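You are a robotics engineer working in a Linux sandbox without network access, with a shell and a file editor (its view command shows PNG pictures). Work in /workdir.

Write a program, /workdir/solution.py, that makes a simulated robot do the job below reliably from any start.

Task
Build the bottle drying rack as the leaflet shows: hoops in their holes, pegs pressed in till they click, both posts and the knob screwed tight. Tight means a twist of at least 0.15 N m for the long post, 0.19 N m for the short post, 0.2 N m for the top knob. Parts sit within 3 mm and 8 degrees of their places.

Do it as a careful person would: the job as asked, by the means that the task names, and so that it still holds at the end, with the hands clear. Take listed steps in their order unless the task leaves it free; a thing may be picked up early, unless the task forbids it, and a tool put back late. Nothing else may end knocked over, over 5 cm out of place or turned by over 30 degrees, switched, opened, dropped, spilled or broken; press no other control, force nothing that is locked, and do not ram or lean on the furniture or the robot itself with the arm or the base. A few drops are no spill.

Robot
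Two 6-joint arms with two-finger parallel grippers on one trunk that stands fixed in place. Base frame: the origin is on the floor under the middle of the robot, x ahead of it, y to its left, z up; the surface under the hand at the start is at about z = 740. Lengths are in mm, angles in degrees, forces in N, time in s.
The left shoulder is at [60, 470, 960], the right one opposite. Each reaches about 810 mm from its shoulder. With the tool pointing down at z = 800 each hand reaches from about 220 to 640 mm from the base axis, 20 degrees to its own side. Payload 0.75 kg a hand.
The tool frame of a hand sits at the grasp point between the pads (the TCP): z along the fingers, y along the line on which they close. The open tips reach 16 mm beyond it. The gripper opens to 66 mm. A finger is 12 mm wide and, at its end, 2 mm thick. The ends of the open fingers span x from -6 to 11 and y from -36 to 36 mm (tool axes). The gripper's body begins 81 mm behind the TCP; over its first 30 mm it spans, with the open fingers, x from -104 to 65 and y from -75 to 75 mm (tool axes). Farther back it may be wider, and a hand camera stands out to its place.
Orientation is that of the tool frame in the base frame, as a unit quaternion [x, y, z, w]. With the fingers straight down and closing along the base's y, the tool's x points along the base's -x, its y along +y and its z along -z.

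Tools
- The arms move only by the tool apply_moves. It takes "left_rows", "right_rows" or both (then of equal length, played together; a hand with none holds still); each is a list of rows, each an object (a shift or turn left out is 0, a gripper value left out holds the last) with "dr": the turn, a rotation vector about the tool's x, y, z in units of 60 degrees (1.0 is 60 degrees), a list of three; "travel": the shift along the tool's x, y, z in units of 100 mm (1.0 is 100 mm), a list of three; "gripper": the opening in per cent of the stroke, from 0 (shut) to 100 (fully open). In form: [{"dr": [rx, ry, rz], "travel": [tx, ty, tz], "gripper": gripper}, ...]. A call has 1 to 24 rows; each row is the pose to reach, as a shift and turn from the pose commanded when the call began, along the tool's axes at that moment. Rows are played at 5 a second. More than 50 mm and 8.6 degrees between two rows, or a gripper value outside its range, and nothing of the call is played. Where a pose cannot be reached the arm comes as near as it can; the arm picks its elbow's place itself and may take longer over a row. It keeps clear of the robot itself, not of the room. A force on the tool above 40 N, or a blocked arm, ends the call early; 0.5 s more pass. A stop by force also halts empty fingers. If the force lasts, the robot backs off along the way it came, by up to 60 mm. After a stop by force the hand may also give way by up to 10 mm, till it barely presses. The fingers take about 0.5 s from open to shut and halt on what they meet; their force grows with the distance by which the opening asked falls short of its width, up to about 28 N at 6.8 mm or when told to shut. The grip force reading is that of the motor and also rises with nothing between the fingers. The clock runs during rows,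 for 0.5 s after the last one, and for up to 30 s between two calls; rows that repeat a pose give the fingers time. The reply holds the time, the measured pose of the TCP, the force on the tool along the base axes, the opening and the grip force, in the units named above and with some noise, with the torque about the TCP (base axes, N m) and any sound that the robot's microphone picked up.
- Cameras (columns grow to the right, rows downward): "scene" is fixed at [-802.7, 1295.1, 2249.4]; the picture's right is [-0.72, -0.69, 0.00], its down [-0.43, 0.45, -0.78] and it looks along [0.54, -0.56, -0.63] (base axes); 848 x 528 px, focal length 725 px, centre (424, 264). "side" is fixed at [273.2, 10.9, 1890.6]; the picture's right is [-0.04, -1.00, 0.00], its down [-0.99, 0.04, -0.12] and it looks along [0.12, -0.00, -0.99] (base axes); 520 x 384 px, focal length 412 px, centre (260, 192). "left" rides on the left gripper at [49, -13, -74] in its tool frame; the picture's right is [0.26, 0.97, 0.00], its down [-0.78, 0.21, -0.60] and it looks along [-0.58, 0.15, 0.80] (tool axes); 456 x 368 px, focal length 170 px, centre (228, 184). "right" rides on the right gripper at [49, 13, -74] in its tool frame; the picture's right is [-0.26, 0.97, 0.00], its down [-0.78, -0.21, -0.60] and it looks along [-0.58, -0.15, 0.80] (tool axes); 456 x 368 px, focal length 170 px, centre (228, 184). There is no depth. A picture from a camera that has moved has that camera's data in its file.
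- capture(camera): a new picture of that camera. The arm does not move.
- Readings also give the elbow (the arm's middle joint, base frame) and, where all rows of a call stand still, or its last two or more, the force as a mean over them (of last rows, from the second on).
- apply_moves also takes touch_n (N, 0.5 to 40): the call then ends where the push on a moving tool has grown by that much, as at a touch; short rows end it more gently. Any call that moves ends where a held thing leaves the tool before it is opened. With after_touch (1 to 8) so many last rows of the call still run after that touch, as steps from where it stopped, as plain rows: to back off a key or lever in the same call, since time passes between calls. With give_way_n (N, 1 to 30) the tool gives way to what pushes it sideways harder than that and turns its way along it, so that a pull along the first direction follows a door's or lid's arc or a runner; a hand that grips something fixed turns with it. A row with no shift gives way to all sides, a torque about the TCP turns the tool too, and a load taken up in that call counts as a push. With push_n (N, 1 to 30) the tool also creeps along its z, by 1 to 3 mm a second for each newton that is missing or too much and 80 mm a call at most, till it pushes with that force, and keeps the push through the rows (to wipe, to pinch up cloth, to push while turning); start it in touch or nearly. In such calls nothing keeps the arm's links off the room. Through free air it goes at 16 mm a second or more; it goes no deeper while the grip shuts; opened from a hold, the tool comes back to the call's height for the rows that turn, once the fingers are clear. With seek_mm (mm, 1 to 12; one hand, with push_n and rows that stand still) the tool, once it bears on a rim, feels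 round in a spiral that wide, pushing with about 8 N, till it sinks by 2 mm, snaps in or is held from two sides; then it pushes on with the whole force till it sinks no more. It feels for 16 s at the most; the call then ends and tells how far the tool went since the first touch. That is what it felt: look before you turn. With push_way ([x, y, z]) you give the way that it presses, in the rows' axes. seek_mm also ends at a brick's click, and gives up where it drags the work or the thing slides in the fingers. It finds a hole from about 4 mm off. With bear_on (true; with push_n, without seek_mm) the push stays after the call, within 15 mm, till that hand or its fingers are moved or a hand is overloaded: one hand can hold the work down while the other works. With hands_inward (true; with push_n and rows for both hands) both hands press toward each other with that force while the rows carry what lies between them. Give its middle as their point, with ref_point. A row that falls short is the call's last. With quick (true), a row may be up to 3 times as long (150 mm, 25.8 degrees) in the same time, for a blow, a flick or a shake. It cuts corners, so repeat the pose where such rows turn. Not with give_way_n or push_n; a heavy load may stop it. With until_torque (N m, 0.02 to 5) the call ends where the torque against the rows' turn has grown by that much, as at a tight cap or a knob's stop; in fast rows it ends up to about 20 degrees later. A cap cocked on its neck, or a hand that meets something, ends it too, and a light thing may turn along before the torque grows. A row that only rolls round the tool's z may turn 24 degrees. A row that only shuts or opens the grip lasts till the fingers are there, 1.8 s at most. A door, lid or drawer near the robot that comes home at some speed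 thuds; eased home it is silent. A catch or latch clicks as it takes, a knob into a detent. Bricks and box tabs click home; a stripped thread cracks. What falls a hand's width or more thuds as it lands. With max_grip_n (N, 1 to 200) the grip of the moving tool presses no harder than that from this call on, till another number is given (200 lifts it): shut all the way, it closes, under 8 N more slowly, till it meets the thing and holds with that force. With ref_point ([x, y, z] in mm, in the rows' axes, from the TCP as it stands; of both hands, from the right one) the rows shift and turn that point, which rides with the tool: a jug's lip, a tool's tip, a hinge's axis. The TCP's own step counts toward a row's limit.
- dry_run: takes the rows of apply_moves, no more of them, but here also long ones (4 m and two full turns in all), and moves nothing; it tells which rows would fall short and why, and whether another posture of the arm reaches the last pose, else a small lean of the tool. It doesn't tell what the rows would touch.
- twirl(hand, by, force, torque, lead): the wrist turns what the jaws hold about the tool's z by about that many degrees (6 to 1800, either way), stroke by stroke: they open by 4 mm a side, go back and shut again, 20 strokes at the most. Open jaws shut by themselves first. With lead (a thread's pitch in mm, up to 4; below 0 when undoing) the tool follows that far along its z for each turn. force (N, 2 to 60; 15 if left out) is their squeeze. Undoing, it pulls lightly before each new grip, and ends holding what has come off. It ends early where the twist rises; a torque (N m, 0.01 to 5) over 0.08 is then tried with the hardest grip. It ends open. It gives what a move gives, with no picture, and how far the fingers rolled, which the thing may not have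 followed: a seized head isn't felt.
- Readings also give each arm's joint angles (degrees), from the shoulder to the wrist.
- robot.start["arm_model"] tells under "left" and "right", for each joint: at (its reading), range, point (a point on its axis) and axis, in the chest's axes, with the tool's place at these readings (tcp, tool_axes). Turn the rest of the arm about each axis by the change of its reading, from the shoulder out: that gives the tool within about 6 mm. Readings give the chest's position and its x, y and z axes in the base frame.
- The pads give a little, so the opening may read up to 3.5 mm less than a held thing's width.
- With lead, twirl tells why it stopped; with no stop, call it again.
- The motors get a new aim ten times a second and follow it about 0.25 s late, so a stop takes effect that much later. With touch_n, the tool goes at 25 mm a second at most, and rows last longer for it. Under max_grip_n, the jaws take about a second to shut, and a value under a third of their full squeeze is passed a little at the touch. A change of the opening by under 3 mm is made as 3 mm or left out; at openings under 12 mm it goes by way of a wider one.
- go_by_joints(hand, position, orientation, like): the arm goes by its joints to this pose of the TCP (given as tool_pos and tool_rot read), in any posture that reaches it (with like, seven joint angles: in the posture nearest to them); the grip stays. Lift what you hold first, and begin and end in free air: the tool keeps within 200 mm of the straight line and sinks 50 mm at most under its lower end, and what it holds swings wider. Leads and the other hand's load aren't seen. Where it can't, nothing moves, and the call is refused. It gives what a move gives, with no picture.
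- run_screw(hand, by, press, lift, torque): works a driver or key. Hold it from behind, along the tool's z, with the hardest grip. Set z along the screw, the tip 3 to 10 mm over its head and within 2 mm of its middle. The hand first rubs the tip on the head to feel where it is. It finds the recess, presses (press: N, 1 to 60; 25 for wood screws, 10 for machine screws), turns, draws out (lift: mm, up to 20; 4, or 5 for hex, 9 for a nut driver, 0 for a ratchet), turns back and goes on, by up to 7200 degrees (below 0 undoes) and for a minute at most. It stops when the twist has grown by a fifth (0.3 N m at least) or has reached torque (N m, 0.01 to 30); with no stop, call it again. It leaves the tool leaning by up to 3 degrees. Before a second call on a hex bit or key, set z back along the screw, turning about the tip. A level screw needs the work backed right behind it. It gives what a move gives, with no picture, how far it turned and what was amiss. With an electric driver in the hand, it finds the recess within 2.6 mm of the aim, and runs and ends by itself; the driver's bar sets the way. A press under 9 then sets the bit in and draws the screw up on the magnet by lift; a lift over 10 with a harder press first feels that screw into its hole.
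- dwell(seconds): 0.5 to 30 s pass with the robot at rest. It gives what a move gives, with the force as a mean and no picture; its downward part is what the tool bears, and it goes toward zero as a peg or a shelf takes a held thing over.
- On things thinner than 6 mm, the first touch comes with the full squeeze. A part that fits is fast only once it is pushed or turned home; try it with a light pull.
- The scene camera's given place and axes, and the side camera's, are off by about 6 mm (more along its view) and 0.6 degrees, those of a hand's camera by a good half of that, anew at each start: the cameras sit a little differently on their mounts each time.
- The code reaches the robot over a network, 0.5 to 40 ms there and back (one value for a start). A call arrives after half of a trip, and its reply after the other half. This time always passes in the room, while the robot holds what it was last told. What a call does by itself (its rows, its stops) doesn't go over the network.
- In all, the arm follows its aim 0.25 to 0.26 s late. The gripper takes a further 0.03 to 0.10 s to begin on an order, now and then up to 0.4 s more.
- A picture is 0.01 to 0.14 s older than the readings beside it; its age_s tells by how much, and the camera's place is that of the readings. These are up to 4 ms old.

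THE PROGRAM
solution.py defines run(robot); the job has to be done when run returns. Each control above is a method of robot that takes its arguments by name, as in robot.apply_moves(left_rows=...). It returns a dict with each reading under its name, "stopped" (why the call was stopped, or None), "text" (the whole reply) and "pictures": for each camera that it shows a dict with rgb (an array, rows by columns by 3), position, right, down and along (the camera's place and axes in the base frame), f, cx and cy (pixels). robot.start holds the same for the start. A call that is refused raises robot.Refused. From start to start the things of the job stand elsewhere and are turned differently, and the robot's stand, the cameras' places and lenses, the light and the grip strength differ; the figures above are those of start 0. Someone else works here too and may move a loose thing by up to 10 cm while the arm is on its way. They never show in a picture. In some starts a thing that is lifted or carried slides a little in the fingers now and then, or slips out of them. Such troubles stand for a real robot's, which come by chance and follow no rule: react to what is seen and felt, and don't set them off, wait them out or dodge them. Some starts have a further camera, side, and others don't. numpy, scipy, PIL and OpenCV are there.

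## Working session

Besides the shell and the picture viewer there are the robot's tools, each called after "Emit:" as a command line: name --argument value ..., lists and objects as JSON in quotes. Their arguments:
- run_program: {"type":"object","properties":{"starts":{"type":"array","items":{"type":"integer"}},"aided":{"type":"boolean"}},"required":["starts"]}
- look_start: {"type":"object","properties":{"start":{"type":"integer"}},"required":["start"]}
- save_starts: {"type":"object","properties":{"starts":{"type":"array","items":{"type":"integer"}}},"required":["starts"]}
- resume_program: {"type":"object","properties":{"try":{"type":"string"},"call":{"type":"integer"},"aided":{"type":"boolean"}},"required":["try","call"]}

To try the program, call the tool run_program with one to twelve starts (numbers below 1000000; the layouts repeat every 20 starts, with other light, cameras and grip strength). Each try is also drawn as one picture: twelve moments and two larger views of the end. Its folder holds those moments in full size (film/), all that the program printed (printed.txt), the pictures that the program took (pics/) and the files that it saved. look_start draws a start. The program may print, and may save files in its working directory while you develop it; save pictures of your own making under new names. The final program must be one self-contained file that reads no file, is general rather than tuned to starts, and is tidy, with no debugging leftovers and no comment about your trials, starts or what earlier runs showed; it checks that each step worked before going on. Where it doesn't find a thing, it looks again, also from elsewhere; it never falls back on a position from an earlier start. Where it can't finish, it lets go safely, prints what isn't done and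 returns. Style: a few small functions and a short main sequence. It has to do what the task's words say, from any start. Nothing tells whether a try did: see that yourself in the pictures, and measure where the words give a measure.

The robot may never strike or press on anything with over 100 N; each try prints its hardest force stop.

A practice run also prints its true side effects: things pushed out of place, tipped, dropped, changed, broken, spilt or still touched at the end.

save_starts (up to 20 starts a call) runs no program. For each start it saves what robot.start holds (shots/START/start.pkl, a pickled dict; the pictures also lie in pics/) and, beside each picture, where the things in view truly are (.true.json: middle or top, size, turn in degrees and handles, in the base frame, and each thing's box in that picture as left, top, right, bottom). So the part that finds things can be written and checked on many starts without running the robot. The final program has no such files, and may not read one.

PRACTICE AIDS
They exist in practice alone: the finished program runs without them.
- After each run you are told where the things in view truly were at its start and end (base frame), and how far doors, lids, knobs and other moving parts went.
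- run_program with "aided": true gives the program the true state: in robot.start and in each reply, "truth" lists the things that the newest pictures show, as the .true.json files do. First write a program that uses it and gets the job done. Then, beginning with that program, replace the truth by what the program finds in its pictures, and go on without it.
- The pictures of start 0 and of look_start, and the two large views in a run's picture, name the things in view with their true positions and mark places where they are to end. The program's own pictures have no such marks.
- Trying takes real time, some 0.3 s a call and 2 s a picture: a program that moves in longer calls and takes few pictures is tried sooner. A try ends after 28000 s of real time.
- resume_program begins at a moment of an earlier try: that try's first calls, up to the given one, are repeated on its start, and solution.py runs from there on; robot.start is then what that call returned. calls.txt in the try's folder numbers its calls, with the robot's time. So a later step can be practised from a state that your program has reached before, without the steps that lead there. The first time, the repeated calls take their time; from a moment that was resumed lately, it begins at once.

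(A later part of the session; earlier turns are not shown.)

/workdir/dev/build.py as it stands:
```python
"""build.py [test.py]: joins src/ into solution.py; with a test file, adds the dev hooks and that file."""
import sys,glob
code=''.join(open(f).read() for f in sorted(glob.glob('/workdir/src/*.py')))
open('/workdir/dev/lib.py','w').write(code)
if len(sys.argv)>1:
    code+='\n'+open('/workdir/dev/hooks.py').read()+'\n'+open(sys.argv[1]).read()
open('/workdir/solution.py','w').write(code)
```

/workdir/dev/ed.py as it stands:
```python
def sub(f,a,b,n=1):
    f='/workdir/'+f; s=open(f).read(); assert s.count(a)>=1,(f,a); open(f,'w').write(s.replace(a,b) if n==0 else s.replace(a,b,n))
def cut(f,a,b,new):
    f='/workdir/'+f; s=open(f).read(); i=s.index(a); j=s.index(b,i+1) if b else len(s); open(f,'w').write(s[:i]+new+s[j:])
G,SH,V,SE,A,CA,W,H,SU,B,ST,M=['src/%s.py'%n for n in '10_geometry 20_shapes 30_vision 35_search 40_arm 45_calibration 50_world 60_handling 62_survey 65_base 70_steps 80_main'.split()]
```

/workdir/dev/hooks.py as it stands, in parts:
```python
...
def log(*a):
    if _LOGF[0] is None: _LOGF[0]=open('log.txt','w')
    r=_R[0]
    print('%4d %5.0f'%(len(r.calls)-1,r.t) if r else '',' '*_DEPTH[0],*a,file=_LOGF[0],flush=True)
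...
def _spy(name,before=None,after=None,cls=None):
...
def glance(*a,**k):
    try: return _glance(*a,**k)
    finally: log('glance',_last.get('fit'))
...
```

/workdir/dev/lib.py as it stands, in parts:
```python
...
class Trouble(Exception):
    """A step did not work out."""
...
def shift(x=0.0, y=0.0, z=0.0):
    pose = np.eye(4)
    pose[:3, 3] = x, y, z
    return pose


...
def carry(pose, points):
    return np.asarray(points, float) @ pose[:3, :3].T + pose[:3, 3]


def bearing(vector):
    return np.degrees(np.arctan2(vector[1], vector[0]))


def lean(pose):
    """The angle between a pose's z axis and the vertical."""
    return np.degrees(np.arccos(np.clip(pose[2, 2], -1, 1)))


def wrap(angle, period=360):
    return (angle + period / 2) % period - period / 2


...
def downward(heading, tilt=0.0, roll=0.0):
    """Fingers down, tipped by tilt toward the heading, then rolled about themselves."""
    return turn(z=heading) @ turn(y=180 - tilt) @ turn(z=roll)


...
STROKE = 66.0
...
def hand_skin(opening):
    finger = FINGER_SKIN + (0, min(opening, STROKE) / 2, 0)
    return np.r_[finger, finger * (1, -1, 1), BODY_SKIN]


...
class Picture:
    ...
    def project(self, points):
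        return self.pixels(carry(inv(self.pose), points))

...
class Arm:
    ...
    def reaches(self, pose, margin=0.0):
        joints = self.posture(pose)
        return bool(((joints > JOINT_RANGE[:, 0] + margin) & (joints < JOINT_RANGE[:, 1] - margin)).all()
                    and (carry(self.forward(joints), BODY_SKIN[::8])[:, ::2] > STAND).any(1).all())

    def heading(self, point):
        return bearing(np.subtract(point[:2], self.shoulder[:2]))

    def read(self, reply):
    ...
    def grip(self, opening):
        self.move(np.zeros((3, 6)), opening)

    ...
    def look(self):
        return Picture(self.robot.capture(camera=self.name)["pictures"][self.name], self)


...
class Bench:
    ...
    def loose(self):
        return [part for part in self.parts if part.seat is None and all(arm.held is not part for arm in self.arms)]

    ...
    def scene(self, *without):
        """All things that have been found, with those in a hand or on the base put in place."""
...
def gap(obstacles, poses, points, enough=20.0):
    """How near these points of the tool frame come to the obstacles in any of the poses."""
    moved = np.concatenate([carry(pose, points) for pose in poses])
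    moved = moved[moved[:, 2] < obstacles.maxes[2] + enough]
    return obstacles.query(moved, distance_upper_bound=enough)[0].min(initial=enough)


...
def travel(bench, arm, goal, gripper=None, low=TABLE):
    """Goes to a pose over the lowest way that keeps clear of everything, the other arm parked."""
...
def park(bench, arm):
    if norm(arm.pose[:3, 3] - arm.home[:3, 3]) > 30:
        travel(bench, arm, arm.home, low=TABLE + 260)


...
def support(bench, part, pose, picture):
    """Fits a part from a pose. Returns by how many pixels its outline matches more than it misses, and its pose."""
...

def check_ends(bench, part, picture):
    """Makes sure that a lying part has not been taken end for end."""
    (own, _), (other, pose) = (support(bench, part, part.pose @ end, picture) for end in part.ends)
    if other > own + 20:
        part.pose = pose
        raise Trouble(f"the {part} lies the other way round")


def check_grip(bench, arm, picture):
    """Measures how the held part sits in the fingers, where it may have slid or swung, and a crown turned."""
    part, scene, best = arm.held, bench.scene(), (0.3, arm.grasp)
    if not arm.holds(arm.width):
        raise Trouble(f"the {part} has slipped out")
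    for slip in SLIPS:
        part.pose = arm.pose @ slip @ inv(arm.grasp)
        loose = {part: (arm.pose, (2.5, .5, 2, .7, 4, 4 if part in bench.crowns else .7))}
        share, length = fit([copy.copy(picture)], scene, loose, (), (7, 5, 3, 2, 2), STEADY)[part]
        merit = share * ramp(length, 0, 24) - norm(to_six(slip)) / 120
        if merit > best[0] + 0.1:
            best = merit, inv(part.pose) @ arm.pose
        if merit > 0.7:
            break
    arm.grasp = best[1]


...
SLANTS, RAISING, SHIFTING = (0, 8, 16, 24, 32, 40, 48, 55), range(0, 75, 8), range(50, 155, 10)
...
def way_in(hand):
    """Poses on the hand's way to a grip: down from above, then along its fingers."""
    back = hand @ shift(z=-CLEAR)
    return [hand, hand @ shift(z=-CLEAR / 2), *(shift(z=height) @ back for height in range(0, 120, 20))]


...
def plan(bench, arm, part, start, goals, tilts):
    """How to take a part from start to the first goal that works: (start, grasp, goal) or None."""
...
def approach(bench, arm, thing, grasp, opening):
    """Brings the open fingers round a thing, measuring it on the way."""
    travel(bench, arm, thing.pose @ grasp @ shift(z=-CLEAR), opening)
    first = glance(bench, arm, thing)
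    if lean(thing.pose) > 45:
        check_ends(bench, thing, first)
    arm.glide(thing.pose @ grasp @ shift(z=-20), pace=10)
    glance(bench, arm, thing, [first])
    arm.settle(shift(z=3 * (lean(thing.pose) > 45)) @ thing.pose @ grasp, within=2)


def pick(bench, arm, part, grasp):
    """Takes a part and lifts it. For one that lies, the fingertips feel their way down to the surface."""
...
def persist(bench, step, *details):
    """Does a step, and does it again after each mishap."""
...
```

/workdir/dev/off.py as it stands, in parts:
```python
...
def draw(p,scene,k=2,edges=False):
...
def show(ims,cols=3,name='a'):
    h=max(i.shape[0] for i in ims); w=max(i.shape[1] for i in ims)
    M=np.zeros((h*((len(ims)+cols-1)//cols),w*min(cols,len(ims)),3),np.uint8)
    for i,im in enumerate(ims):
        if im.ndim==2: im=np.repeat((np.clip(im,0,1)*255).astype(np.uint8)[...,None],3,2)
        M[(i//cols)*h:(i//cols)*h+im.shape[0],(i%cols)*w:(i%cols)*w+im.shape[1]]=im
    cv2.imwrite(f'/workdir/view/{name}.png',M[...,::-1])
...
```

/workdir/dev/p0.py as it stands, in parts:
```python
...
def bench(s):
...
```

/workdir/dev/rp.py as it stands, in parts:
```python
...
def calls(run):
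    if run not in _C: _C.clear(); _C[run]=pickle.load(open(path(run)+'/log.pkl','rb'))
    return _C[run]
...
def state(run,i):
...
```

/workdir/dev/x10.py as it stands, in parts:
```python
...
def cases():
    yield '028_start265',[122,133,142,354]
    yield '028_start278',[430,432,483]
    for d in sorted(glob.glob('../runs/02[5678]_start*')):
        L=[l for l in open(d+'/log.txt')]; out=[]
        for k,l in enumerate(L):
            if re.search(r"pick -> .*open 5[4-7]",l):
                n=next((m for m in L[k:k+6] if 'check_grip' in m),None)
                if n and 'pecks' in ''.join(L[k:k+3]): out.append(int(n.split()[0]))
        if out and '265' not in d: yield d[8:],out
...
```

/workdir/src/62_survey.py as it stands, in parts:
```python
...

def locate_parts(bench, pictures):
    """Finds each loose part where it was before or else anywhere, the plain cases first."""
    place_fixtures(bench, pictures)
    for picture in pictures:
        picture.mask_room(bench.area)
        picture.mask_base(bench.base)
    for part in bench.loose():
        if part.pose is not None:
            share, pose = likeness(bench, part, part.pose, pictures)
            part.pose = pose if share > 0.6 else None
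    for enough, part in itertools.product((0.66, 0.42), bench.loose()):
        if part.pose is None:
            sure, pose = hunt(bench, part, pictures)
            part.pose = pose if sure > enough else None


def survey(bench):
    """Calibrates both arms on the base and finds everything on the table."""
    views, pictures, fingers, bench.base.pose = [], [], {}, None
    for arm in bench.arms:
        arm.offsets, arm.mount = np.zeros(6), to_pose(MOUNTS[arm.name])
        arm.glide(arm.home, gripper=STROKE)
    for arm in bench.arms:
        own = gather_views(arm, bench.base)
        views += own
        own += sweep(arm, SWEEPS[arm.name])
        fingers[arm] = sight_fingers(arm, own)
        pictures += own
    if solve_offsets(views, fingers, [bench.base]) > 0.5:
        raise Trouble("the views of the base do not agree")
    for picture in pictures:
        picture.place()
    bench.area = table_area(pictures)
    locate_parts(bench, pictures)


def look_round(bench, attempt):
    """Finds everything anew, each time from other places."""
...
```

View /workdir/view/a.png

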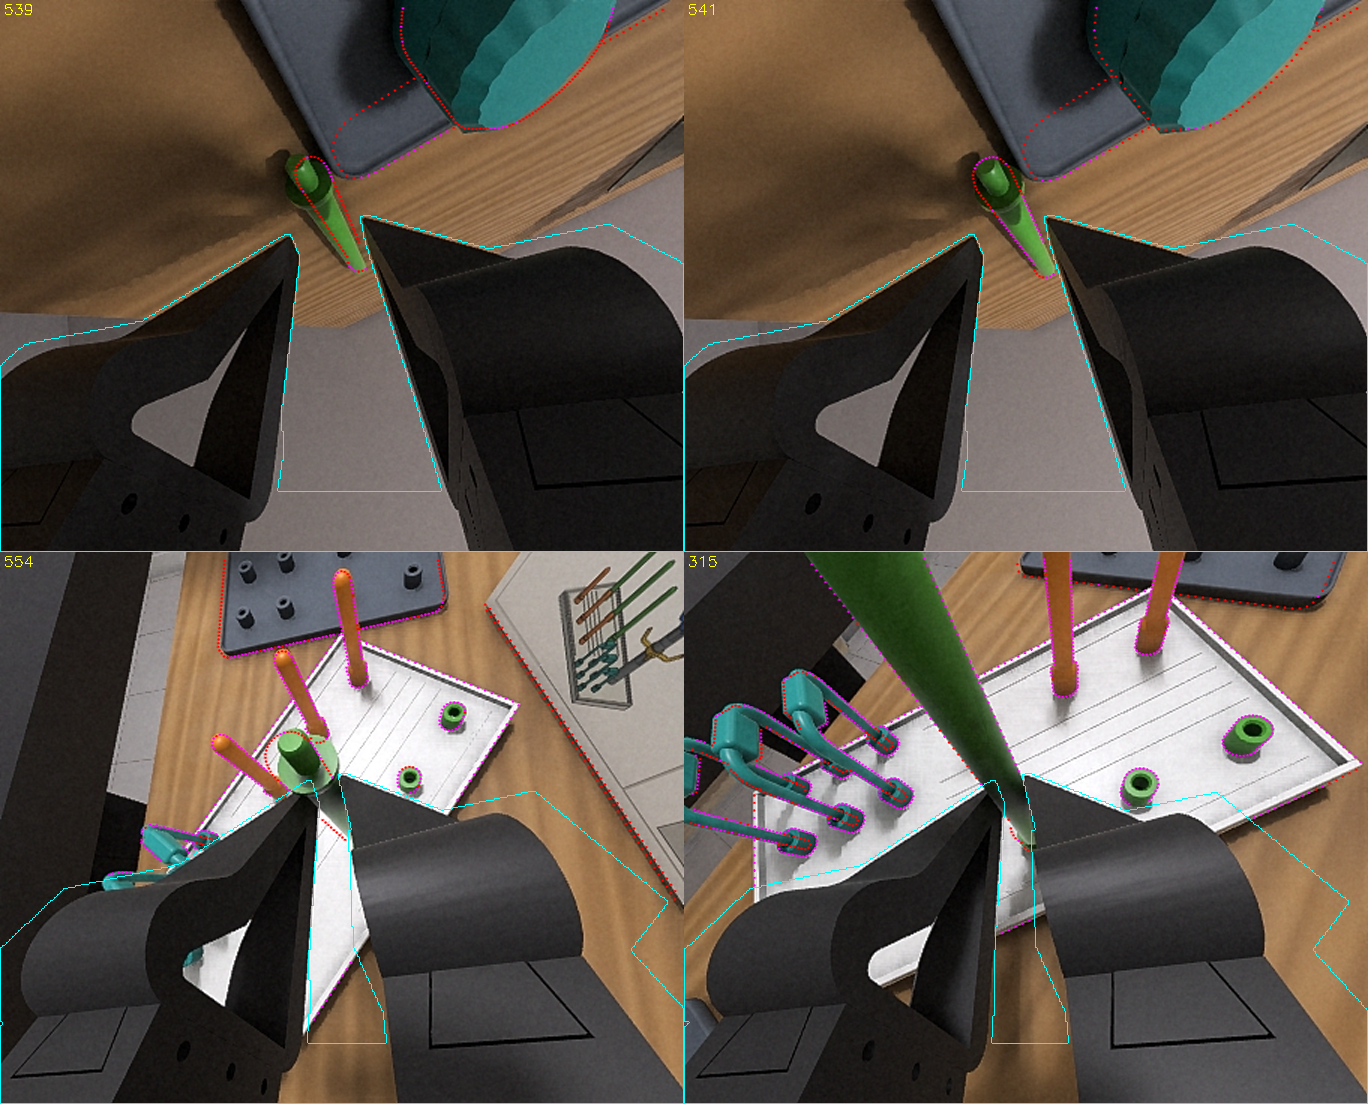

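```bash
cd /workdir/dev && cat > e.py <<'E'
from ed import *
cut(H,'def check_ends(','def check_grip(','''def other_way_round(bench, part, picture, doubt):
    """Tries a lying part end for end, and leaves it so if it then matches by that many pixels better."""
    own, other = (max((support(bench, part, part.pose @ shift(z=along) @ end, picture) for along in (0, 10, -10)),
                      key=lambda find: find[0]) for end in part.ends)
    if other[0] > own[0] + doubt:
        part.pose = other[1]
    return other[0] > own[0] + doubt


''')
sub(H,'''    if lean(thing.pose) > 45:
        check_ends(bench, thing, first)
''','''    if lean(thing.pose) > 45 and other_way_round(bench, thing, first, 20):
        raise Trouble(f"the {thing} lies the other way round")
''')
sub(SU,'''def survey(bench):''','''def inspect(bench, part):
    """Looks down on a lying part from near by, as the views from afar hardly tell its ends apart."""
    middle, obstacles = carry(part.pose, part.middle), bench.obstacles()
    arm = min(bench.arms, key=lambda arm: norm(middle - arm.shoulder))
    across = wrap(arm.heading(middle) + 90 - bearing(part.pose[:, 2]), 180)
    for height, roll, tilt in itertools.product((70, 110, 150), (across, across / 2), (0, 15, 30, 45)):
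        pose = shift(*middle) @ downward(arm.heading(middle), tilt, roll) @ shift(-15, 0, -height)
        if arm.reaches(pose, 8) and gap(obstacles, way_in(pose), hand_skin(STROKE)) > 15:
            travel(bench, arm, pose, STROKE)
            other_way_round(bench, part, arm.look(), 0)
            return


def survey(bench):''')
sub(SU,'''            part.pose = pose if sure > enough else None
''','''            part.pose = pose if sure > enough else None
    for part in bench.loose():
        if part.pose is not None and lean(part.pose) > 45 and part not in bench.hoops:
            inspect(bench, part)
''')
E
python3 e.py && python3 - <<'E'
import re
s=open('/workdir/src/62_survey.py').read()
i=s.index('def inspect('); j=s.index('def survey(')
f=s[i:j]; s=s[:i]+s[j:]
s=s.replace('def locate_parts(',f+'def locate_parts(')
open('/workdir/src/62_survey.py','w').write(s)
E
cat >> hooks.py <<'E'
_sup=[]
_spy('support',None,lambda r,*a:_sup.append(round(r[0])))
_spy('other_way_round',lambda *a:_sup.clear(),lambda r,b,p,P,d:(p.name,d,r,list(_sup)))
E
cat > t6.py <<'E'
def build(bench):
    persist(bench, survey)
    rng=np.random.default_rng(int(_R[0].start['pictures']['left']['rgb'].sum()%1000))
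    for peg in bench.pegs['green'][:2]+bench.pegs['orange'][:2]:
        try:
            arm=bench.left
            way=plan(bench,arm,peg,peg.pose,[peg.pose],SLANTS)
            peg.pose=way[0]; pick(bench,arm,peg,way[1])
            x,y=rng.uniform(330,480),rng.uniform(-20,200)
            travel(bench,arm,shift(x,y,960)@downward(arm.heading((x,y)),10))
            arm.grip(60); arm.held=None; peg.pose=None
        except Exception as e: log('X',e)
    for a in bench.arms: park(bench,a)
    for i in range(2):
        look_round(bench,i)
        for p in bench.pegs['green']+bench.pegs['orange']:
            if p.pose is not None and lean(p.pose)>45: log('AXIS',p.name,carry(p.pose,p.middle).round(),round(bearing(p.pose[:,2]))); p.pose=None
        for a in bench.arms: park(bench,a)
E
cd .. && python3 dev/build.py dev/t6.py && cd dev && cat > x13.py <<'E'
from rp import *
run='030_start273'; C=calls(run); ims=[]
for i in (302,539,664,699):
    B,a,p=state(run,i); 
    part=[q for q in B.pegs['green'] if q.seat is None and lean(q.pose)>45][0]
    class A: look=lambda s:p
    p=glance(B,A(),part); print(i,[[round(support(B,part,part.pose@shift(z=al)@e,p)[0]) for al in (0,10,-10,20,-20)] for e in part.ends]); ims.append(draw(p,B.scene(),k=1.5))
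show(ims,2)
E
python3 x13.py; grep -n "def look_round" -A12 ../src/62_survey.py
```

```text
302 [[270, 262, 285, 243, 287], [276, 284, 286, 259, 231]]
539 [[117, 117, 88, 26, 86], [95, 20, 164, -70, 171]]
664 [[264, 244, 274, 176, 268], [299, 295, 379, 242, 367]]
699 [[395, 396, 397, 291, 369], [347, 353, 353, 349, 363]]
86:def look_round(bench, attempt):
87-    """Finds everything anew, each time from other places."""
88-    pictures = []
89-    for arm, views in ((bench.right, SWEEPS["right"]), (bench.left, MIDDLE + SWEEPS["left"])):
90-        arm.grip(STROKE)
91-        pictures += sweep(arm, np.add(views, ELSEWHERE[attempt % len(ELSEWHERE)]))
92-    locate_base(bench, pictures)
93-    locate_parts(bench, pictures)
94-
95-
96-def count_parts(bench):
97-    for part in bench.loose():
98-        if part.pose is None:
```

Emit:
run_program --starts '[273,241,246,255,249]' --aided true

```text
start 273: the program ran to its end; ended at 379 s after 172 calls; force stops 0; side effects: none; picture: runs/031_start273/film.png
truly, at the start (base frame, mm): rack base middle [390.0, -33.0, 755.0], turned -78.0 degrees; lid hoop middle [323.0, 378.0, 783.0], turned -89.0 degrees; lid hoop middle [324.0, 308.0, 783.0], turned -89.0 degrees; lid hoop middle [326.0, 238.0, 783.0], turned -89.0 degrees; yellow crown middle [390.0, -313.0, 761.0], turned 28.0 degrees; blue crown middle [355.0, -435.0, 761.0], turned -90.0 degrees; long green peg middle [488.0, 382.0, 817.0], turned -89.0 degrees; long green peg middle [489.0, 312.0, 817.0], turned -89.0 degrees; long green peg middle [491.0, 242.0, 817.0], turned -89.0 degrees; short orange peg middle [418.0, 380.0, 789.0], turned -89.0 degrees; short orange peg middle [419.0, 310.0, 789.0], turned -89.0 degrees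; short orange peg middle [421.0, 240.0, 789.0], turned -89.0 degrees; long post middle [475.0, -295.0, 804.0], turned -90.0 degrees; short post middle [353.0, -567.0, 753.0], turned -6.0 degrees; top knob middle [475.0, -445.0, 761.0], turned -90.0 degrees; peg insert middle [394.0, 310.0, 749.0], turned -89.0 degrees
truly, at the end (base frame, mm): rack base middle [390.0, -33.0, 755.0], turned -78.0 degrees; lid hoop middle [322.0, 378.0, 783.0], turned -89.0 degrees; lid hoop middle [324.0, 308.0, 783.0], turned -89.0 degrees; lid hoop middle [326.0, 238.0, 783.0], turned -89.0 degrees; yellow crown middle [390.0, -313.0, 761.0], turned 28.0 degrees; blue crown middle [355.0, -435.0, 761.0], turned -90.0 degrees; long green peg middle [487.0, 382.0, 817.0], turned -89.0 degrees; long green peg middle [332.0, 192.0, 758.0], turned 52.0 degrees; long green peg middle [59.0, 178.0, 53.0], turned 80.0 degrees; short orange peg middle [570.0, 34.0, 748.0], turned -156.0 degrees; short orange peg middle [412.0, 201.0, 755.0], turned 10.0 degrees; short orange peg middle [421.0, 241.0, 789.0], turned -89.0 degrees; long post middle [475.0, -295.0, 804.0], turned -90.0 degrees; short post middle [353.0, -567.0, 753.0], turned -6.0 degrees; top knob middle [475.0, -445.0, 761.0], turned -90.0 degrees; tree insert middle [390.0, -370.0, 744.0], turned -90.0 degrees

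start 241: the program ran to its end; ended at 365 s after 173 calls; force stops 0; side effects: none; picture: runs/031_start241/film.png
truly, at the start (base frame, mm): rack base middle [565.0, 74.0, 755.0], turned -99.0 degrees; lid hoop middle [409.0, 486.0, 783.0], turned -85.0 degrees; lid hoop middle [415.0, 417.0, 783.0], turned -85.0 degrees; lid hoop middle [421.0, 347.0, 783.0], turned -85.0 degrees; yellow crown middle [467.0, -219.0, 761.0], turned 97.0 degrees; blue crown middle [455.0, -335.0, 761.0], turned -90.0 degrees; long green peg middle [573.0, 500.0, 817.0], turned -85.0 degrees; long green peg middle [579.0, 431.0, 817.0], turned -85.0 degrees; long green peg middle [585.0, 361.0, 817.0], turned -85.0 degrees; short orange peg middle [504.0, 494.0, 789.0], turned -85.0 degrees; short orange peg middle [510.0, 425.0, 789.0], turned -85.0 degrees; short orange peg middle [516.0, 355.0, 789.0], turned -85.0 degrees; long post middle [575.0, -195.0, 804.0], turned -90.0 degrees; short post middle [461.0, -446.0, 753.0], turned 126.0 degrees; top knob middle [536.0, -415.0, 756.0], turned -44.0 degrees; peg insert middle [485.0, 423.0, 749.0], turned -85.0 degrees
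truly, at the end (base frame, mm): rack base middle [565.0, 74.0, 755.0], turned -99.0 degrees; lid hoop middle [405.0, 488.0, 783.0], turned -85.0 degrees; lid hoop middle [411.0, 418.0, 783.0], turned -85.0 degrees; lid hoop middle [417.0, 348.0, 783.0], turned -85.0 degrees; yellow crown middle [467.0, -219.0, 761.0], turned 97.0 degrees; blue crown middle [455.0, -335.0, 761.0], turned -90.0 degrees; long green peg middle [570.0, 501.0, 817.0], turned -85.0 degrees; long green peg middle [362.0, 129.0, 748.0], turned 39.0 degrees; long green peg middle [404.0, 222.0, 748.0], turned -125.0 degrees; short orange peg middle [500.0, 495.0, 789.0], turned -85.0 degrees; short orange peg middle [397.0, 196.0, 748.0], turned -125.0 degrees; short orange peg middle [383.0, 151.0, 748.0], turned 51.0 degrees; long post middle [575.0, -195.0, 804.0], turned -90.0 degrees; short post middle [461.0, -446.0, 753.0], turned 126.0 degrees; top knob middle [536.0, -415.0, 756.0], turned -44.0 degrees; peg insert middle [481.0, 424.0, 749.0], turned -85.0 degrees

start 246: the program ran to its end; ended at 351 s after 162 calls; force stops 0; side effects: none; picture: runs/031_start246/film.png
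truly, at the start (base frame, mm): rack base middle [458.0, -32.0, 755.0], turned -63.0 degrees; lid hoop middle [362.0, 388.0, 783.0], turned -87.0 degrees; lid hoop middle [366.0, 318.0, 783.0], turned -87.0 degrees; lid hoop middle [370.0, 248.0, 783.0], turned -87.0 degrees; yellow crown middle [383.0, -329.0, 761.0], turned -90.0 degrees; blue crown middle [403.0, -439.0, 761.0], turned -90.0 degrees; long green peg middle [527.0, 397.0, 817.0], turned -87.0 degrees; long green peg middle [531.0, 327.0, 817.0], turned -87.0 degrees; long green peg middle [535.0, 257.0, 817.0], turned -87.0 degrees; short orange peg middle [457.0, 393.0, 789.0], turned -87.0 degrees; short orange peg middle [461.0, 323.0, 789.0], turned -87.0 degrees; short orange peg middle [465.0, 253.0, 789.0], turned -87.0 degrees; long post middle [523.0, -299.0, 804.0], turned -90.0 degrees; short post middle [523.0, -374.0, 784.0], turned -90.0 degrees; top knob middle [523.0, -449.0, 761.0], turned -90.0 degrees; peg insert middle [436.0, 322.0, 749.0], turned -87.0 degrees
truly, at the end (base frame, mm): rack base middle [458.0, -32.0, 755.0], turned -63.0 degrees; lid hoop middle [360.0, 388.0, 783.0], turned -87.0 degrees; lid hoop middle [364.0, 318.0, 783.0], turned -87.0 degrees; lid hoop middle [368.0, 248.0, 783.0], turned -87.0 degrees; yellow crown middle [383.0, -329.0, 761.0], turned -90.0 degrees; blue crown middle [403.0, -439.0, 761.0], turned -90.0 degrees; long green peg middle [525.0, 397.0, 817.0], turned -87.0 degrees; long green peg middle [343.0, 166.0, 748.0], turned -105.0 degrees; long green peg middle [304.0, 35.0, 748.0], turned -153.0 degrees; short orange peg middle [353.0, 81.0, 776.0], turned 103.0 degrees; short orange peg middle [459.0, 324.0, 789.0], turned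 -87.0 degrees; short orange peg middle [407.0, 67.0, 765.0], turned 170.0 degrees; long post middle [523.0, -299.0, 804.0], turned -90.0 degrees; short post middle [523.0, -374.0, 784.0], turned -90.0 degrees; top knob middle [523.0, -449.0, 761.0], turned -90.0 degrees; tree insert middle [438.0, -374.0, 744.0], turned -90.0 degrees

start 255: the program ran to its end; ended at 385 s after 170 calls; force stops 0; side effects: none; picture: runs/031_start255/film.png
truly, at the start (base frame, mm): rack base middle [419.0, 21.0, 755.0], turned -71.0 degrees; lid hoop middle [351.0, 426.0, 783.0], turned -88.0 degrees; lid hoop middle [353.0, 356.0, 783.0], turned -88.0 degrees; lid hoop middle [355.0, 286.0, 783.0], turned -88.0 degrees; yellow crown middle [385.0, -275.0, 761.0], turned -90.0 degrees; blue crown middle [452.0, -375.0, 761.0], turned -153.0 degrees; long green peg middle [516.0, 431.0, 817.0], turned -88.0 degrees; long green peg middle [518.0, 361.0, 817.0], turned -88.0 degrees; long green peg middle [520.0, 291.0, 817.0], turned -88.0 degrees; short orange peg middle [446.0, 429.0, 789.0], turned -88.0 degrees; short orange peg middle [448.0, 359.0, 789.0], turned -88.0 degrees; short orange peg middle [450.0, 289.0, 789.0], turned -88.0 degrees; long post middle [525.0, -245.0, 804.0], turned -90.0 degrees; short post middle [480.0, -250.0, 758.0], turned -138.0 degrees; top knob middle [361.0, -407.0, 761.0], turned -102.0 degrees; peg insert middle [423.0, 358.0, 749.0], turned -88.0 degrees
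truly, at the end (base frame, mm): rack base middle [419.0, 21.0, 755.0], turned -71.0 degrees; lid hoop middle [350.0, 426.0, 783.0], turned -88.0 degrees; lid hoop middle [352.0, 356.0, 783.0], turned -88.0 degrees; lid hoop middle [355.0, 286.0, 783.0], turned -88.0 degrees; yellow crown middle [385.0, -275.0, 761.0], turned -90.0 degrees; blue crown middle [452.0, -375.0, 761.0], turned -153.0 degrees; long green peg middle [328.0, 55.0, 765.0], turned 11.0 degrees; long green peg middle [517.0, 361.0, 817.0], turned -88.0 degrees; long green peg middle [369.0, 221.0, 763.0], turned -137.0 degrees; short orange peg middle [445.0, 429.0, 789.0], turned -88.0 degrees; short orange peg middle [375.0, 76.0, 765.0], turned -35.0 degrees; short orange peg middle [489.0, 138.0, 762.0], turned 79.0 degrees; long post middle [525.0, -245.0, 804.0], turned -90.0 degrees; short post middle [480.0, -250.0, 758.0], turned -138.0 degrees; top knob middle [361.0, -407.0, 761.0], turned -102.0 degrees; peg insert middle [422.0, 358.0, 749.0], turned -88.0 degrees

start 249: the program ran to its end; ended at 402 s after 169 calls; force stops 0; side effects: none; picture: runs/031_start249/film.png
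truly, at the start (base frame, mm): rack base middle [434.0, -87.0, 755.0], turned -93.0 degrees; lid hoop middle [377.0, 351.0, 783.0], turned -94.0 degrees; lid hoop middle [372.0, 281.0, 783.0], turned -94.0 degrees; lid hoop middle [367.0, 212.0, 783.0], turned -94.0 degrees; yellow crown middle [384.0, -366.0, 761.0], turned -89.0 degrees; blue crown middle [403.0, -473.0, 761.0], turned -88.0 degrees; long green peg middle [541.0, 339.0, 817.0], turned -94.0 degrees; long green peg middle [536.0, 270.0, 817.0], turned -94.0 degrees; long green peg middle [531.0, 200.0, 817.0], turned -94.0 degrees; short orange peg middle [471.0, 344.0, 789.0], turned -94.0 degrees; short orange peg middle [466.0, 275.0, 789.0], turned -94.0 degrees; short orange peg middle [461.0, 205.0, 789.0], turned -94.0 degrees; long post middle [523.0, -334.0, 804.0], turned -89.0 degrees; short post middle [462.0, -490.0, 758.0], turned 126.0 degrees; top knob middle [471.0, -611.0, 756.0], turned 138.0 degrees; peg insert middle [441.0, 276.0, 749.0], turned -94.0 degrees
truly, at the end (base frame, mm): rack base middle [434.0, -87.0, 755.0], turned -93.0 degrees; lid hoop middle [374.0, 352.0, 783.0], turned -94.0 degrees; lid hoop middle [369.0, 282.0, 783.0], turned -94.0 degrees; lid hoop middle [364.0, 213.0, 783.0], turned -94.0 degrees; yellow crown middle [384.0, -366.0, 761.0], turned -89.0 degrees; blue crown middle [403.0, -473.0, 761.0], turned -88.0 degrees; long green peg middle [538.0, 340.0, 817.0], turned -94.0 degrees; long green peg middle [412.0, 192.0, 753.0], turned 84.0 degrees; long green peg middle [308.0, 36.0, 759.0], turned -130.0 degrees; short orange peg middle [468.0, 345.0, 789.0], turned -94.0 degrees; short orange peg middle [377.0, 43.0, 765.0], turned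 -167.0 degrees; short orange peg middle [267.0, 75.0, 748.0], turned 53.0 degrees; long post middle [523.0, -334.0, 804.0], turned -89.0 degrees; short post middle [462.0, -490.0, 758.0], turned 126.0 degrees; top knob middle [471.0, -611.0, 756.0], turned 138.0 degrees; tree insert middle [439.0, -410.0, 744.0], turned -89.0 degrees
```

```bash
cd /workdir; grep -h "other_way\|TROUBLE\|AXIS" runs/031_*/log.txt | sed 's/np.float64//g' | cut -c1-120; cd dev; cat > x14.py <<'E'
from rp import *
import re
ims=[]
for f in sorted(glob.glob('/workdir/runs/031_*')):
    run=f.split('/')[-1]; n=0
    for l in open(f+'/log.txt'):
        if 'other_way' in l and 'peg' in l:
            i=int(l.split()[0]); B,a,p=state(run,i)
            part=min([q for q in B.loose() if q.pose is not None and lean(q.pose)>45],key=lambda q:norm((inv(a.pose)@q.pose@np.r_[q.middle,1])[:2]))
            other_way_round(B,part,p,0)
            im=p.rgb.astype(np.uint8).copy(); u=p.project(part.place); cv2.circle(im,tuple(u.astype(int)),3,(255,0,255),-1)
            c=p.project(carry(part.pose,part.middle)); im=cv2.getRectSubPix(im,(240,130),(float(c[0]),float(c[1]))); cv2.putText(im,'%s %d'%(run[-3:],i),(2,12),0,.4,(255,255,0),1); ims.append(im)
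show(ims,6)
E
python3 x14.py
```

```text
  49   110    other_way_round -> ('short post', 0, np.False_, [283, 73, 127, 188, 51, 39]) 
 120   251   other_way_round -> ('orange peg', 0, np.False_, [256, 77, 256, 132, 123, 127]) 
 122   253   other_way_round -> ('orange peg', 0, np.False_, [259, 131, 259, 124, 111, 123]) 
 124   255   other_way_round -> ('green peg', 0, np.False_, [392, 389, 392, 238, 248, 268]) 
 126   258   other_way_round -> ('green peg', 0, np.False_, [372, 339, 372, 266, 231, 260]) 
 130   269   other_way_round -> ('short post', 0, np.False_, [234, 60, 116, 186, 39, 31]) 
 130   269  AXIS green peg [356. 132. 749.] 132
 130   269  AXIS green peg [397. 224. 748.] 145
 130   269  AXIS orange peg [395. 194. 749.] 145
 130   269  AXIS orange peg [381. 150. 749.] 138
 162   341   other_way_round -> ('orange peg', 0, np.False_, [251, 74, 254, 128, 111, 129]) 
 164   344   other_way_round -> ('orange peg', 0, np.False_, [256, 76, 256, 123, 114, 131]) 
 166   346   other_way_round -> ('green peg', 0, np.False_, [392, 215, 392, 246, 242, 272]) 
 168   348   other_way_round -> ('green peg', 0, np.False_, [374, 247, 374, 253, 234, 261]) 
 172   360   other_way_round -> ('short post', 0, np.False_, [278, 47, 146, 191, 36, 34]) 
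 172   360  AXIS green peg [356. 132. 748.] 132
 172   360  AXIS green peg [397. 224. 749.] 145
 172   360  AXIS orange peg [394. 195. 749.] 145
 172   360  AXIS orange peg [381. 150. 748.] 138
 114   240   other_way_round -> ('orange peg', 0, np.False_, [251, 109, 251, 120, 105, 119]) 
 116   244   other_way_round -> ('orange peg', 0, np.False_, [221, 107, 219, 110, 93, 133]) 
 118   249   other_way_round -> ('green peg', 0, np.False_, [384, 354, 254, 258, 247, 254]) 
 121   256   other_way_round -> ('green peg', 0, np.False_, [384, 384, 376, 260, 229, 270]) 
 121   256  AXIS green peg [301.  37. 747.] 118
 121   256  AXIS green peg [335. 164. 748.] 166
 121   256  AXIS orange peg [408.  65. 764.] 82
 121   256  AXIS orange peg [351.  75. 776.] -166
 153   327   other_way_round -> ('orange peg', 0, np.False_, [247, 247, 247, 124, 111, 112]) 
 155   332   other_way_round -> ('orange peg', 0, np.False_, [229, 104, 229, 127, 92, 124]) 
 157   337   other_way_round -> ('green peg', 0, np.False_, [389, 357, 254, 254, 221, 254]) 
 160   343   other_way_round -> ('green peg', 0, np.False_, [382, 354, 382, 262, 239, 278]) 
 160   343  AXIS green peg [301.  37. 747.] 118
 160   343  AXIS green peg [335. 164. 747.] 166
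 160   343  AXIS orange peg [408.  65. 763.] 82
 160   343  AXIS orange peg [351.  75. 774.] -167
  49   113    other_way_round -> ('short post', 0, np.False_, [263, 96, 106, 195, 95, 79]) 
 118   266   other_way_round -> ('orange peg', 0, np.False_, [233, 109, 233, 120, 109, 119]) 
 121   273   other_way_round -> ('orange peg', 0, np.True_, [24, 32, 10, 0, -27, 66]) 
 123   276   other_way_round -> ('green peg', 0, np.False_, [271, 272, 273, 194, 196, 208]) 
 125   279   other_way_round -> ('green peg', 0, np.False_, [407, 407, 404, 276, 274, 274]) 
 129   291   other_way_round -> ('short post', 0, np.False_, [260, 104, 141, 206, 118, 90]) 
 129   291  AXIS green peg [401. 194. 753.] 178
 129   291  AXIS green peg [300.  40. 753.] 148
 129   291  AXIS orange peg [375.  49. 766.] 100
 129   291  AXIS orange peg [259.  69. 734.] -32
 160   376   other_way_round -> ('orange peg', 0, np.False_, [245, 245, 245, 124, 119, 145]) 
 162   382   other_way_round -> ('green peg', 0, np.False_, [310, 307, 231, 214, 208, 225]) 
 164   385   other_way_round -> ('green peg', 0, np.True_, [285, 158, 247, 383, 188, 383]) 
 168   396   other_way_round -> ('short post', 0, np.False_, [274, 133, 134, 198, 114, 54]) 
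 168   396  AXIS green peg [401. 194. 752.] 178
 168   396  AXIS green peg [298.  42. 758.] 149
 168   396  AXIS orange peg [374.  48. 765.] 100
  49   119    other_way_round -> ('short post', 0, np.False_, [231, 231, 117, 162, 162, 52]) 
 120   266   other_way_round -> ('orange peg', 0, np.False_, [259, 98, 259, 131, 124, 92]) 
 122   269   other_way_round -> ('orange peg', 0, np.False_, [232, 229, 194, 121, 85, 116]) 
 124   274   other_way_round -> ('green peg', 0, np.False_, [405, 352, 331, 250, 251, 260]) 
 126   277   other_way_round -> ('green peg', 0, np.False_, [306, 261, 239, 232, 201, 248]) 
 129   286   other_way_round -> ('short post', 0, np.False_, [249, 249, 114, 160, 164, 60]) 
 129   286  AXIS green peg [327.  60. 764.] 107
 129   286  AXIS green peg [364. 225. 760.] 131
 129   286  AXIS orange peg [373.  72. 765.] -128
 129   286  AXIS orange peg [489. 137. 764.] -167
 160   359   other_way_round -> ('orange peg', 0, np.False_, [269, 173, 269, 122, 126, 122]) 
 162   362   other_way_round -> ('orange peg', 0, np.False_, [229, 229, 227, 126, 93, 108]) 
 164   367   other_way_round -> ('green peg', 0, np.False_, [411, 331, 413, 266, 232, 271]) 
 166   370   other_way_round -> ('green peg', 0, np.False_, [322, 232, 317, 250, 233, 263]) 
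 169   380   other_way_round -> ('short post', 0, np.False_, [238, 86, 99, 167, 74, 59]) 
 169   380  AXIS green peg [327.  61. 764.] 107
 169   380  AXIS green peg [364. 225. 759.] 131
 169   380  AXIS orange peg [374.  72. 763.] -128
 169   380  AXIS orange peg [488. 136. 763.] -167
  49   114    other_way_round -> ('short post', 0, np.False_, [257, 71, 246, 176, 91, 176]) 
 120   253   other_way_round -> ('orange peg', 0, np.False_, [188, 183, 93, 109, 86, 117]) 
 122   256   other_way_round -> ('orange peg', 0, np.False_, [197, 128, 205, 99, 84, 116]) 
 125   264   other_way_round -> ('green peg', 0, np.False_, [345, 210, 345, 253, 238, 260]) 
 129   276   other_way_round -> ('short post', 0, np.False_, [274, 60, 278, 178, 107, 178]) 
 129   276  AXIS green peg [328. 193. 756.] 140
 129   276  AXIS orange peg [414. 199. 756.] 99
 129   276  AXIS orange peg [574.  25. 746.] -66
 161   347   other_way_round -> ('orange peg', 0, np.False_, [195, 186, 195, 104, 90, 100]) 
 163   352   other_way_round -> ('orange peg', 0, np.False_, [202, 149, 152, 88, 74, 132]) 
 166   359   other_way_round -> ('green peg', 0, np.False_, [353, 212, 350, 256, 246, 247]) 
 170   372   other_way_round -> ('short post', 0, np.False_, [261, 87, 261, 176, 97, 176]) 
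 170   372  AXIS green peg [329. 193. 756.] 140
 170   372  AXIS orange peg [415. 200. 754.] 99
 170   372  AXIS orange peg [573.  27. 747.] -66
```

View /workdir/view/a.png

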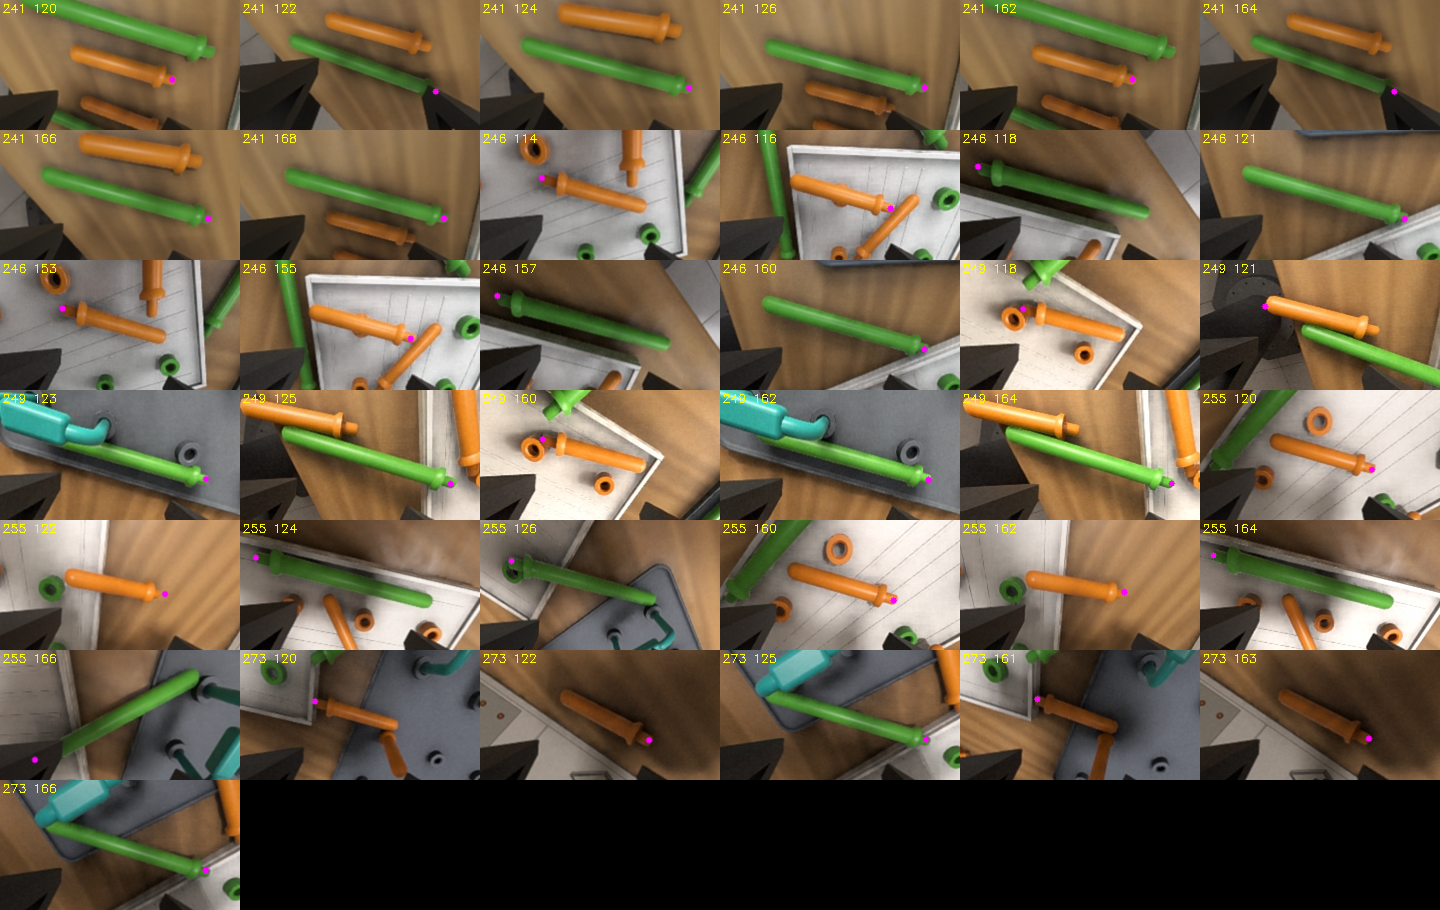

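```bash
cd /workdir/dev; cat > x14.py <<'E'
from rp import *
E=[]
for f in sorted(glob.glob('/workdir/runs/031_*')):
    run=f.split('/')[-1]; n=0
    for l in open(f+'/log.txt'):
        if 'other_way' in l:
            i=int(l.split()[0]); B,a,p=state(run,i); name=l.split("'")[1]
            part=min([q for q in B.loose() if q.name==name and q.pose is not None and lean(q.pose)>45],key=lambda q:norm((inv(a.pose)@q.pose@np.r_[q.middle,1])[:2]+(-15,0)))
            mid=(0,0,np.ptp(np.concatenate([s[0] for s in part.shape])[:,2])/2)
            t=min([t for t in p.truth if name in t['name']],key=lambda t:norm(t['centre']-carry(part.pose,mid)))
            e0=np.r_[(t['centre']-carry(part.pose,mid)),t['tilt']-lean(part.pose)]
            class A: look=lambda s:p
            try: r=other_way_round(B,part,glance(B,A(),part),0)
            except Moved: r='moved'
            e1=np.r_[(t['centre']-carry(part.pose,mid)),t['tilt']-lean(part.pose)]; E.append(np.r_[e0[2:],e1[2:]])
            if r or abs(e1[2])>2.5 or abs(e0[2])>2.5: print(run,i,name,e0,e1,r)
print(np.sqrt(np.median(np.square(E),0)),np.sqrt(np.mean(np.square(E),0)))
E
python3 x14.py
```

```text
031_start249 121 orange peg [5.3 2.2 6.  1. ] [5.3 2.2 6.  1. ] moved
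031_start249 123 green peg [ 2.4 -2.1  0.2 -0.3] [ 5.2 -3.7 -8.2  3.1] False
031_start249 125 green peg [1.4 0.5 4.5 2.3] [ 2.5 -1.3 -0.4  0.4] False
031_start249 162 green peg [ 2.5 -1.8  0.6 -0.4] [ 5.8 -3.6 -7.8  2. ] False
031_start249 164 green peg [ 1.8 -0.8  0.8 20.1] [ 4.2 -3.5 -4.7 -5.4] True
031_start255 122 orange peg [-3.1  0.5 -1.4 -9. ] [-0.3  2.5 -2.9 -0.1] False
031_start255 162 orange peg [-1.9  1.   0.4 -5.4] [-0.3  2.6 -3.1  0.3] False
031_start255 166 green peg [-0.6  1.8  2.7  2.3] [-2.4  3.2 -1.5  3.9] False
031_start273 161 orange peg [-3.   4.1  0.8  1.5] [-0.5  5.  -6.2  4.8] False
[0.8 0.6 1.4 1. ] [1.5 3.4 2.5 1.7]
```

```bash
cd /workdir && cp -r src dev/src_031 && python3 dev/build.py && cat > dev/lint.py <<'E'
import ast,re,collections
s=open('/workdir/solution.py').read(); t=ast.parse(s)
used=collections.Counter(n.id for n in ast.walk(t) if isinstance(n,ast.Name) and isinstance(n.ctx,ast.Load))+collections.Counter(n.attr for n in ast.walk(t) if isinstance(n,ast.Attribute) and isinstance(n.ctx,ast.Load))
for n in ast.walk(t):
    if isinstance(n,(ast.FunctionDef,ast.ClassDef)) and not used[n.name] and n.name not in('run','__init__','__repr__'): print('unused',n.name)
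    if isinstance(n,ast.Attribute) and isinstance(n.ctx,ast.Store) and not used[n.attr]: print('unused attr',n.attr)
    if isinstance(n,(ast.Import,ast.ImportFrom)):
        for a in n.names:
            if not used[a.asname or a.name]: print('unused import',a.name)
    if isinstance(n,ast.FunctionDef):
        loc={m.id for m in ast.walk(n) if isinstance(m,ast.Name) and isinstance(m.ctx,ast.Load)}
        for m in ast.walk(n):
            if isinstance(m,ast.Name) and isinstance(m.ctx,ast.Store) and m.id not in loc and m.id!='_': print('unused local',n.name,m.id)
        for a in n.args.args:
            if a.arg not in loc and a.arg!='self': print('unused arg',n.name,a.arg)
        if n.end_lineno-n.lineno>26: print('long',n.name,n.end_lineno-n.lineno)
for n in t.body:
    if isinstance(n,ast.Assign):
        for m in ast.walk(n):
            if isinstance(m,ast.Name) and isinstance(m.ctx,ast.Store) and not used[m.id]: print('unused',m.id)
print(max(map(len,s.split('\n'))),len(s.split('\n')))
E
python3 dev/lint.py
```

```text
long fit 30
unused local search score
unused local search score
119 1945
```

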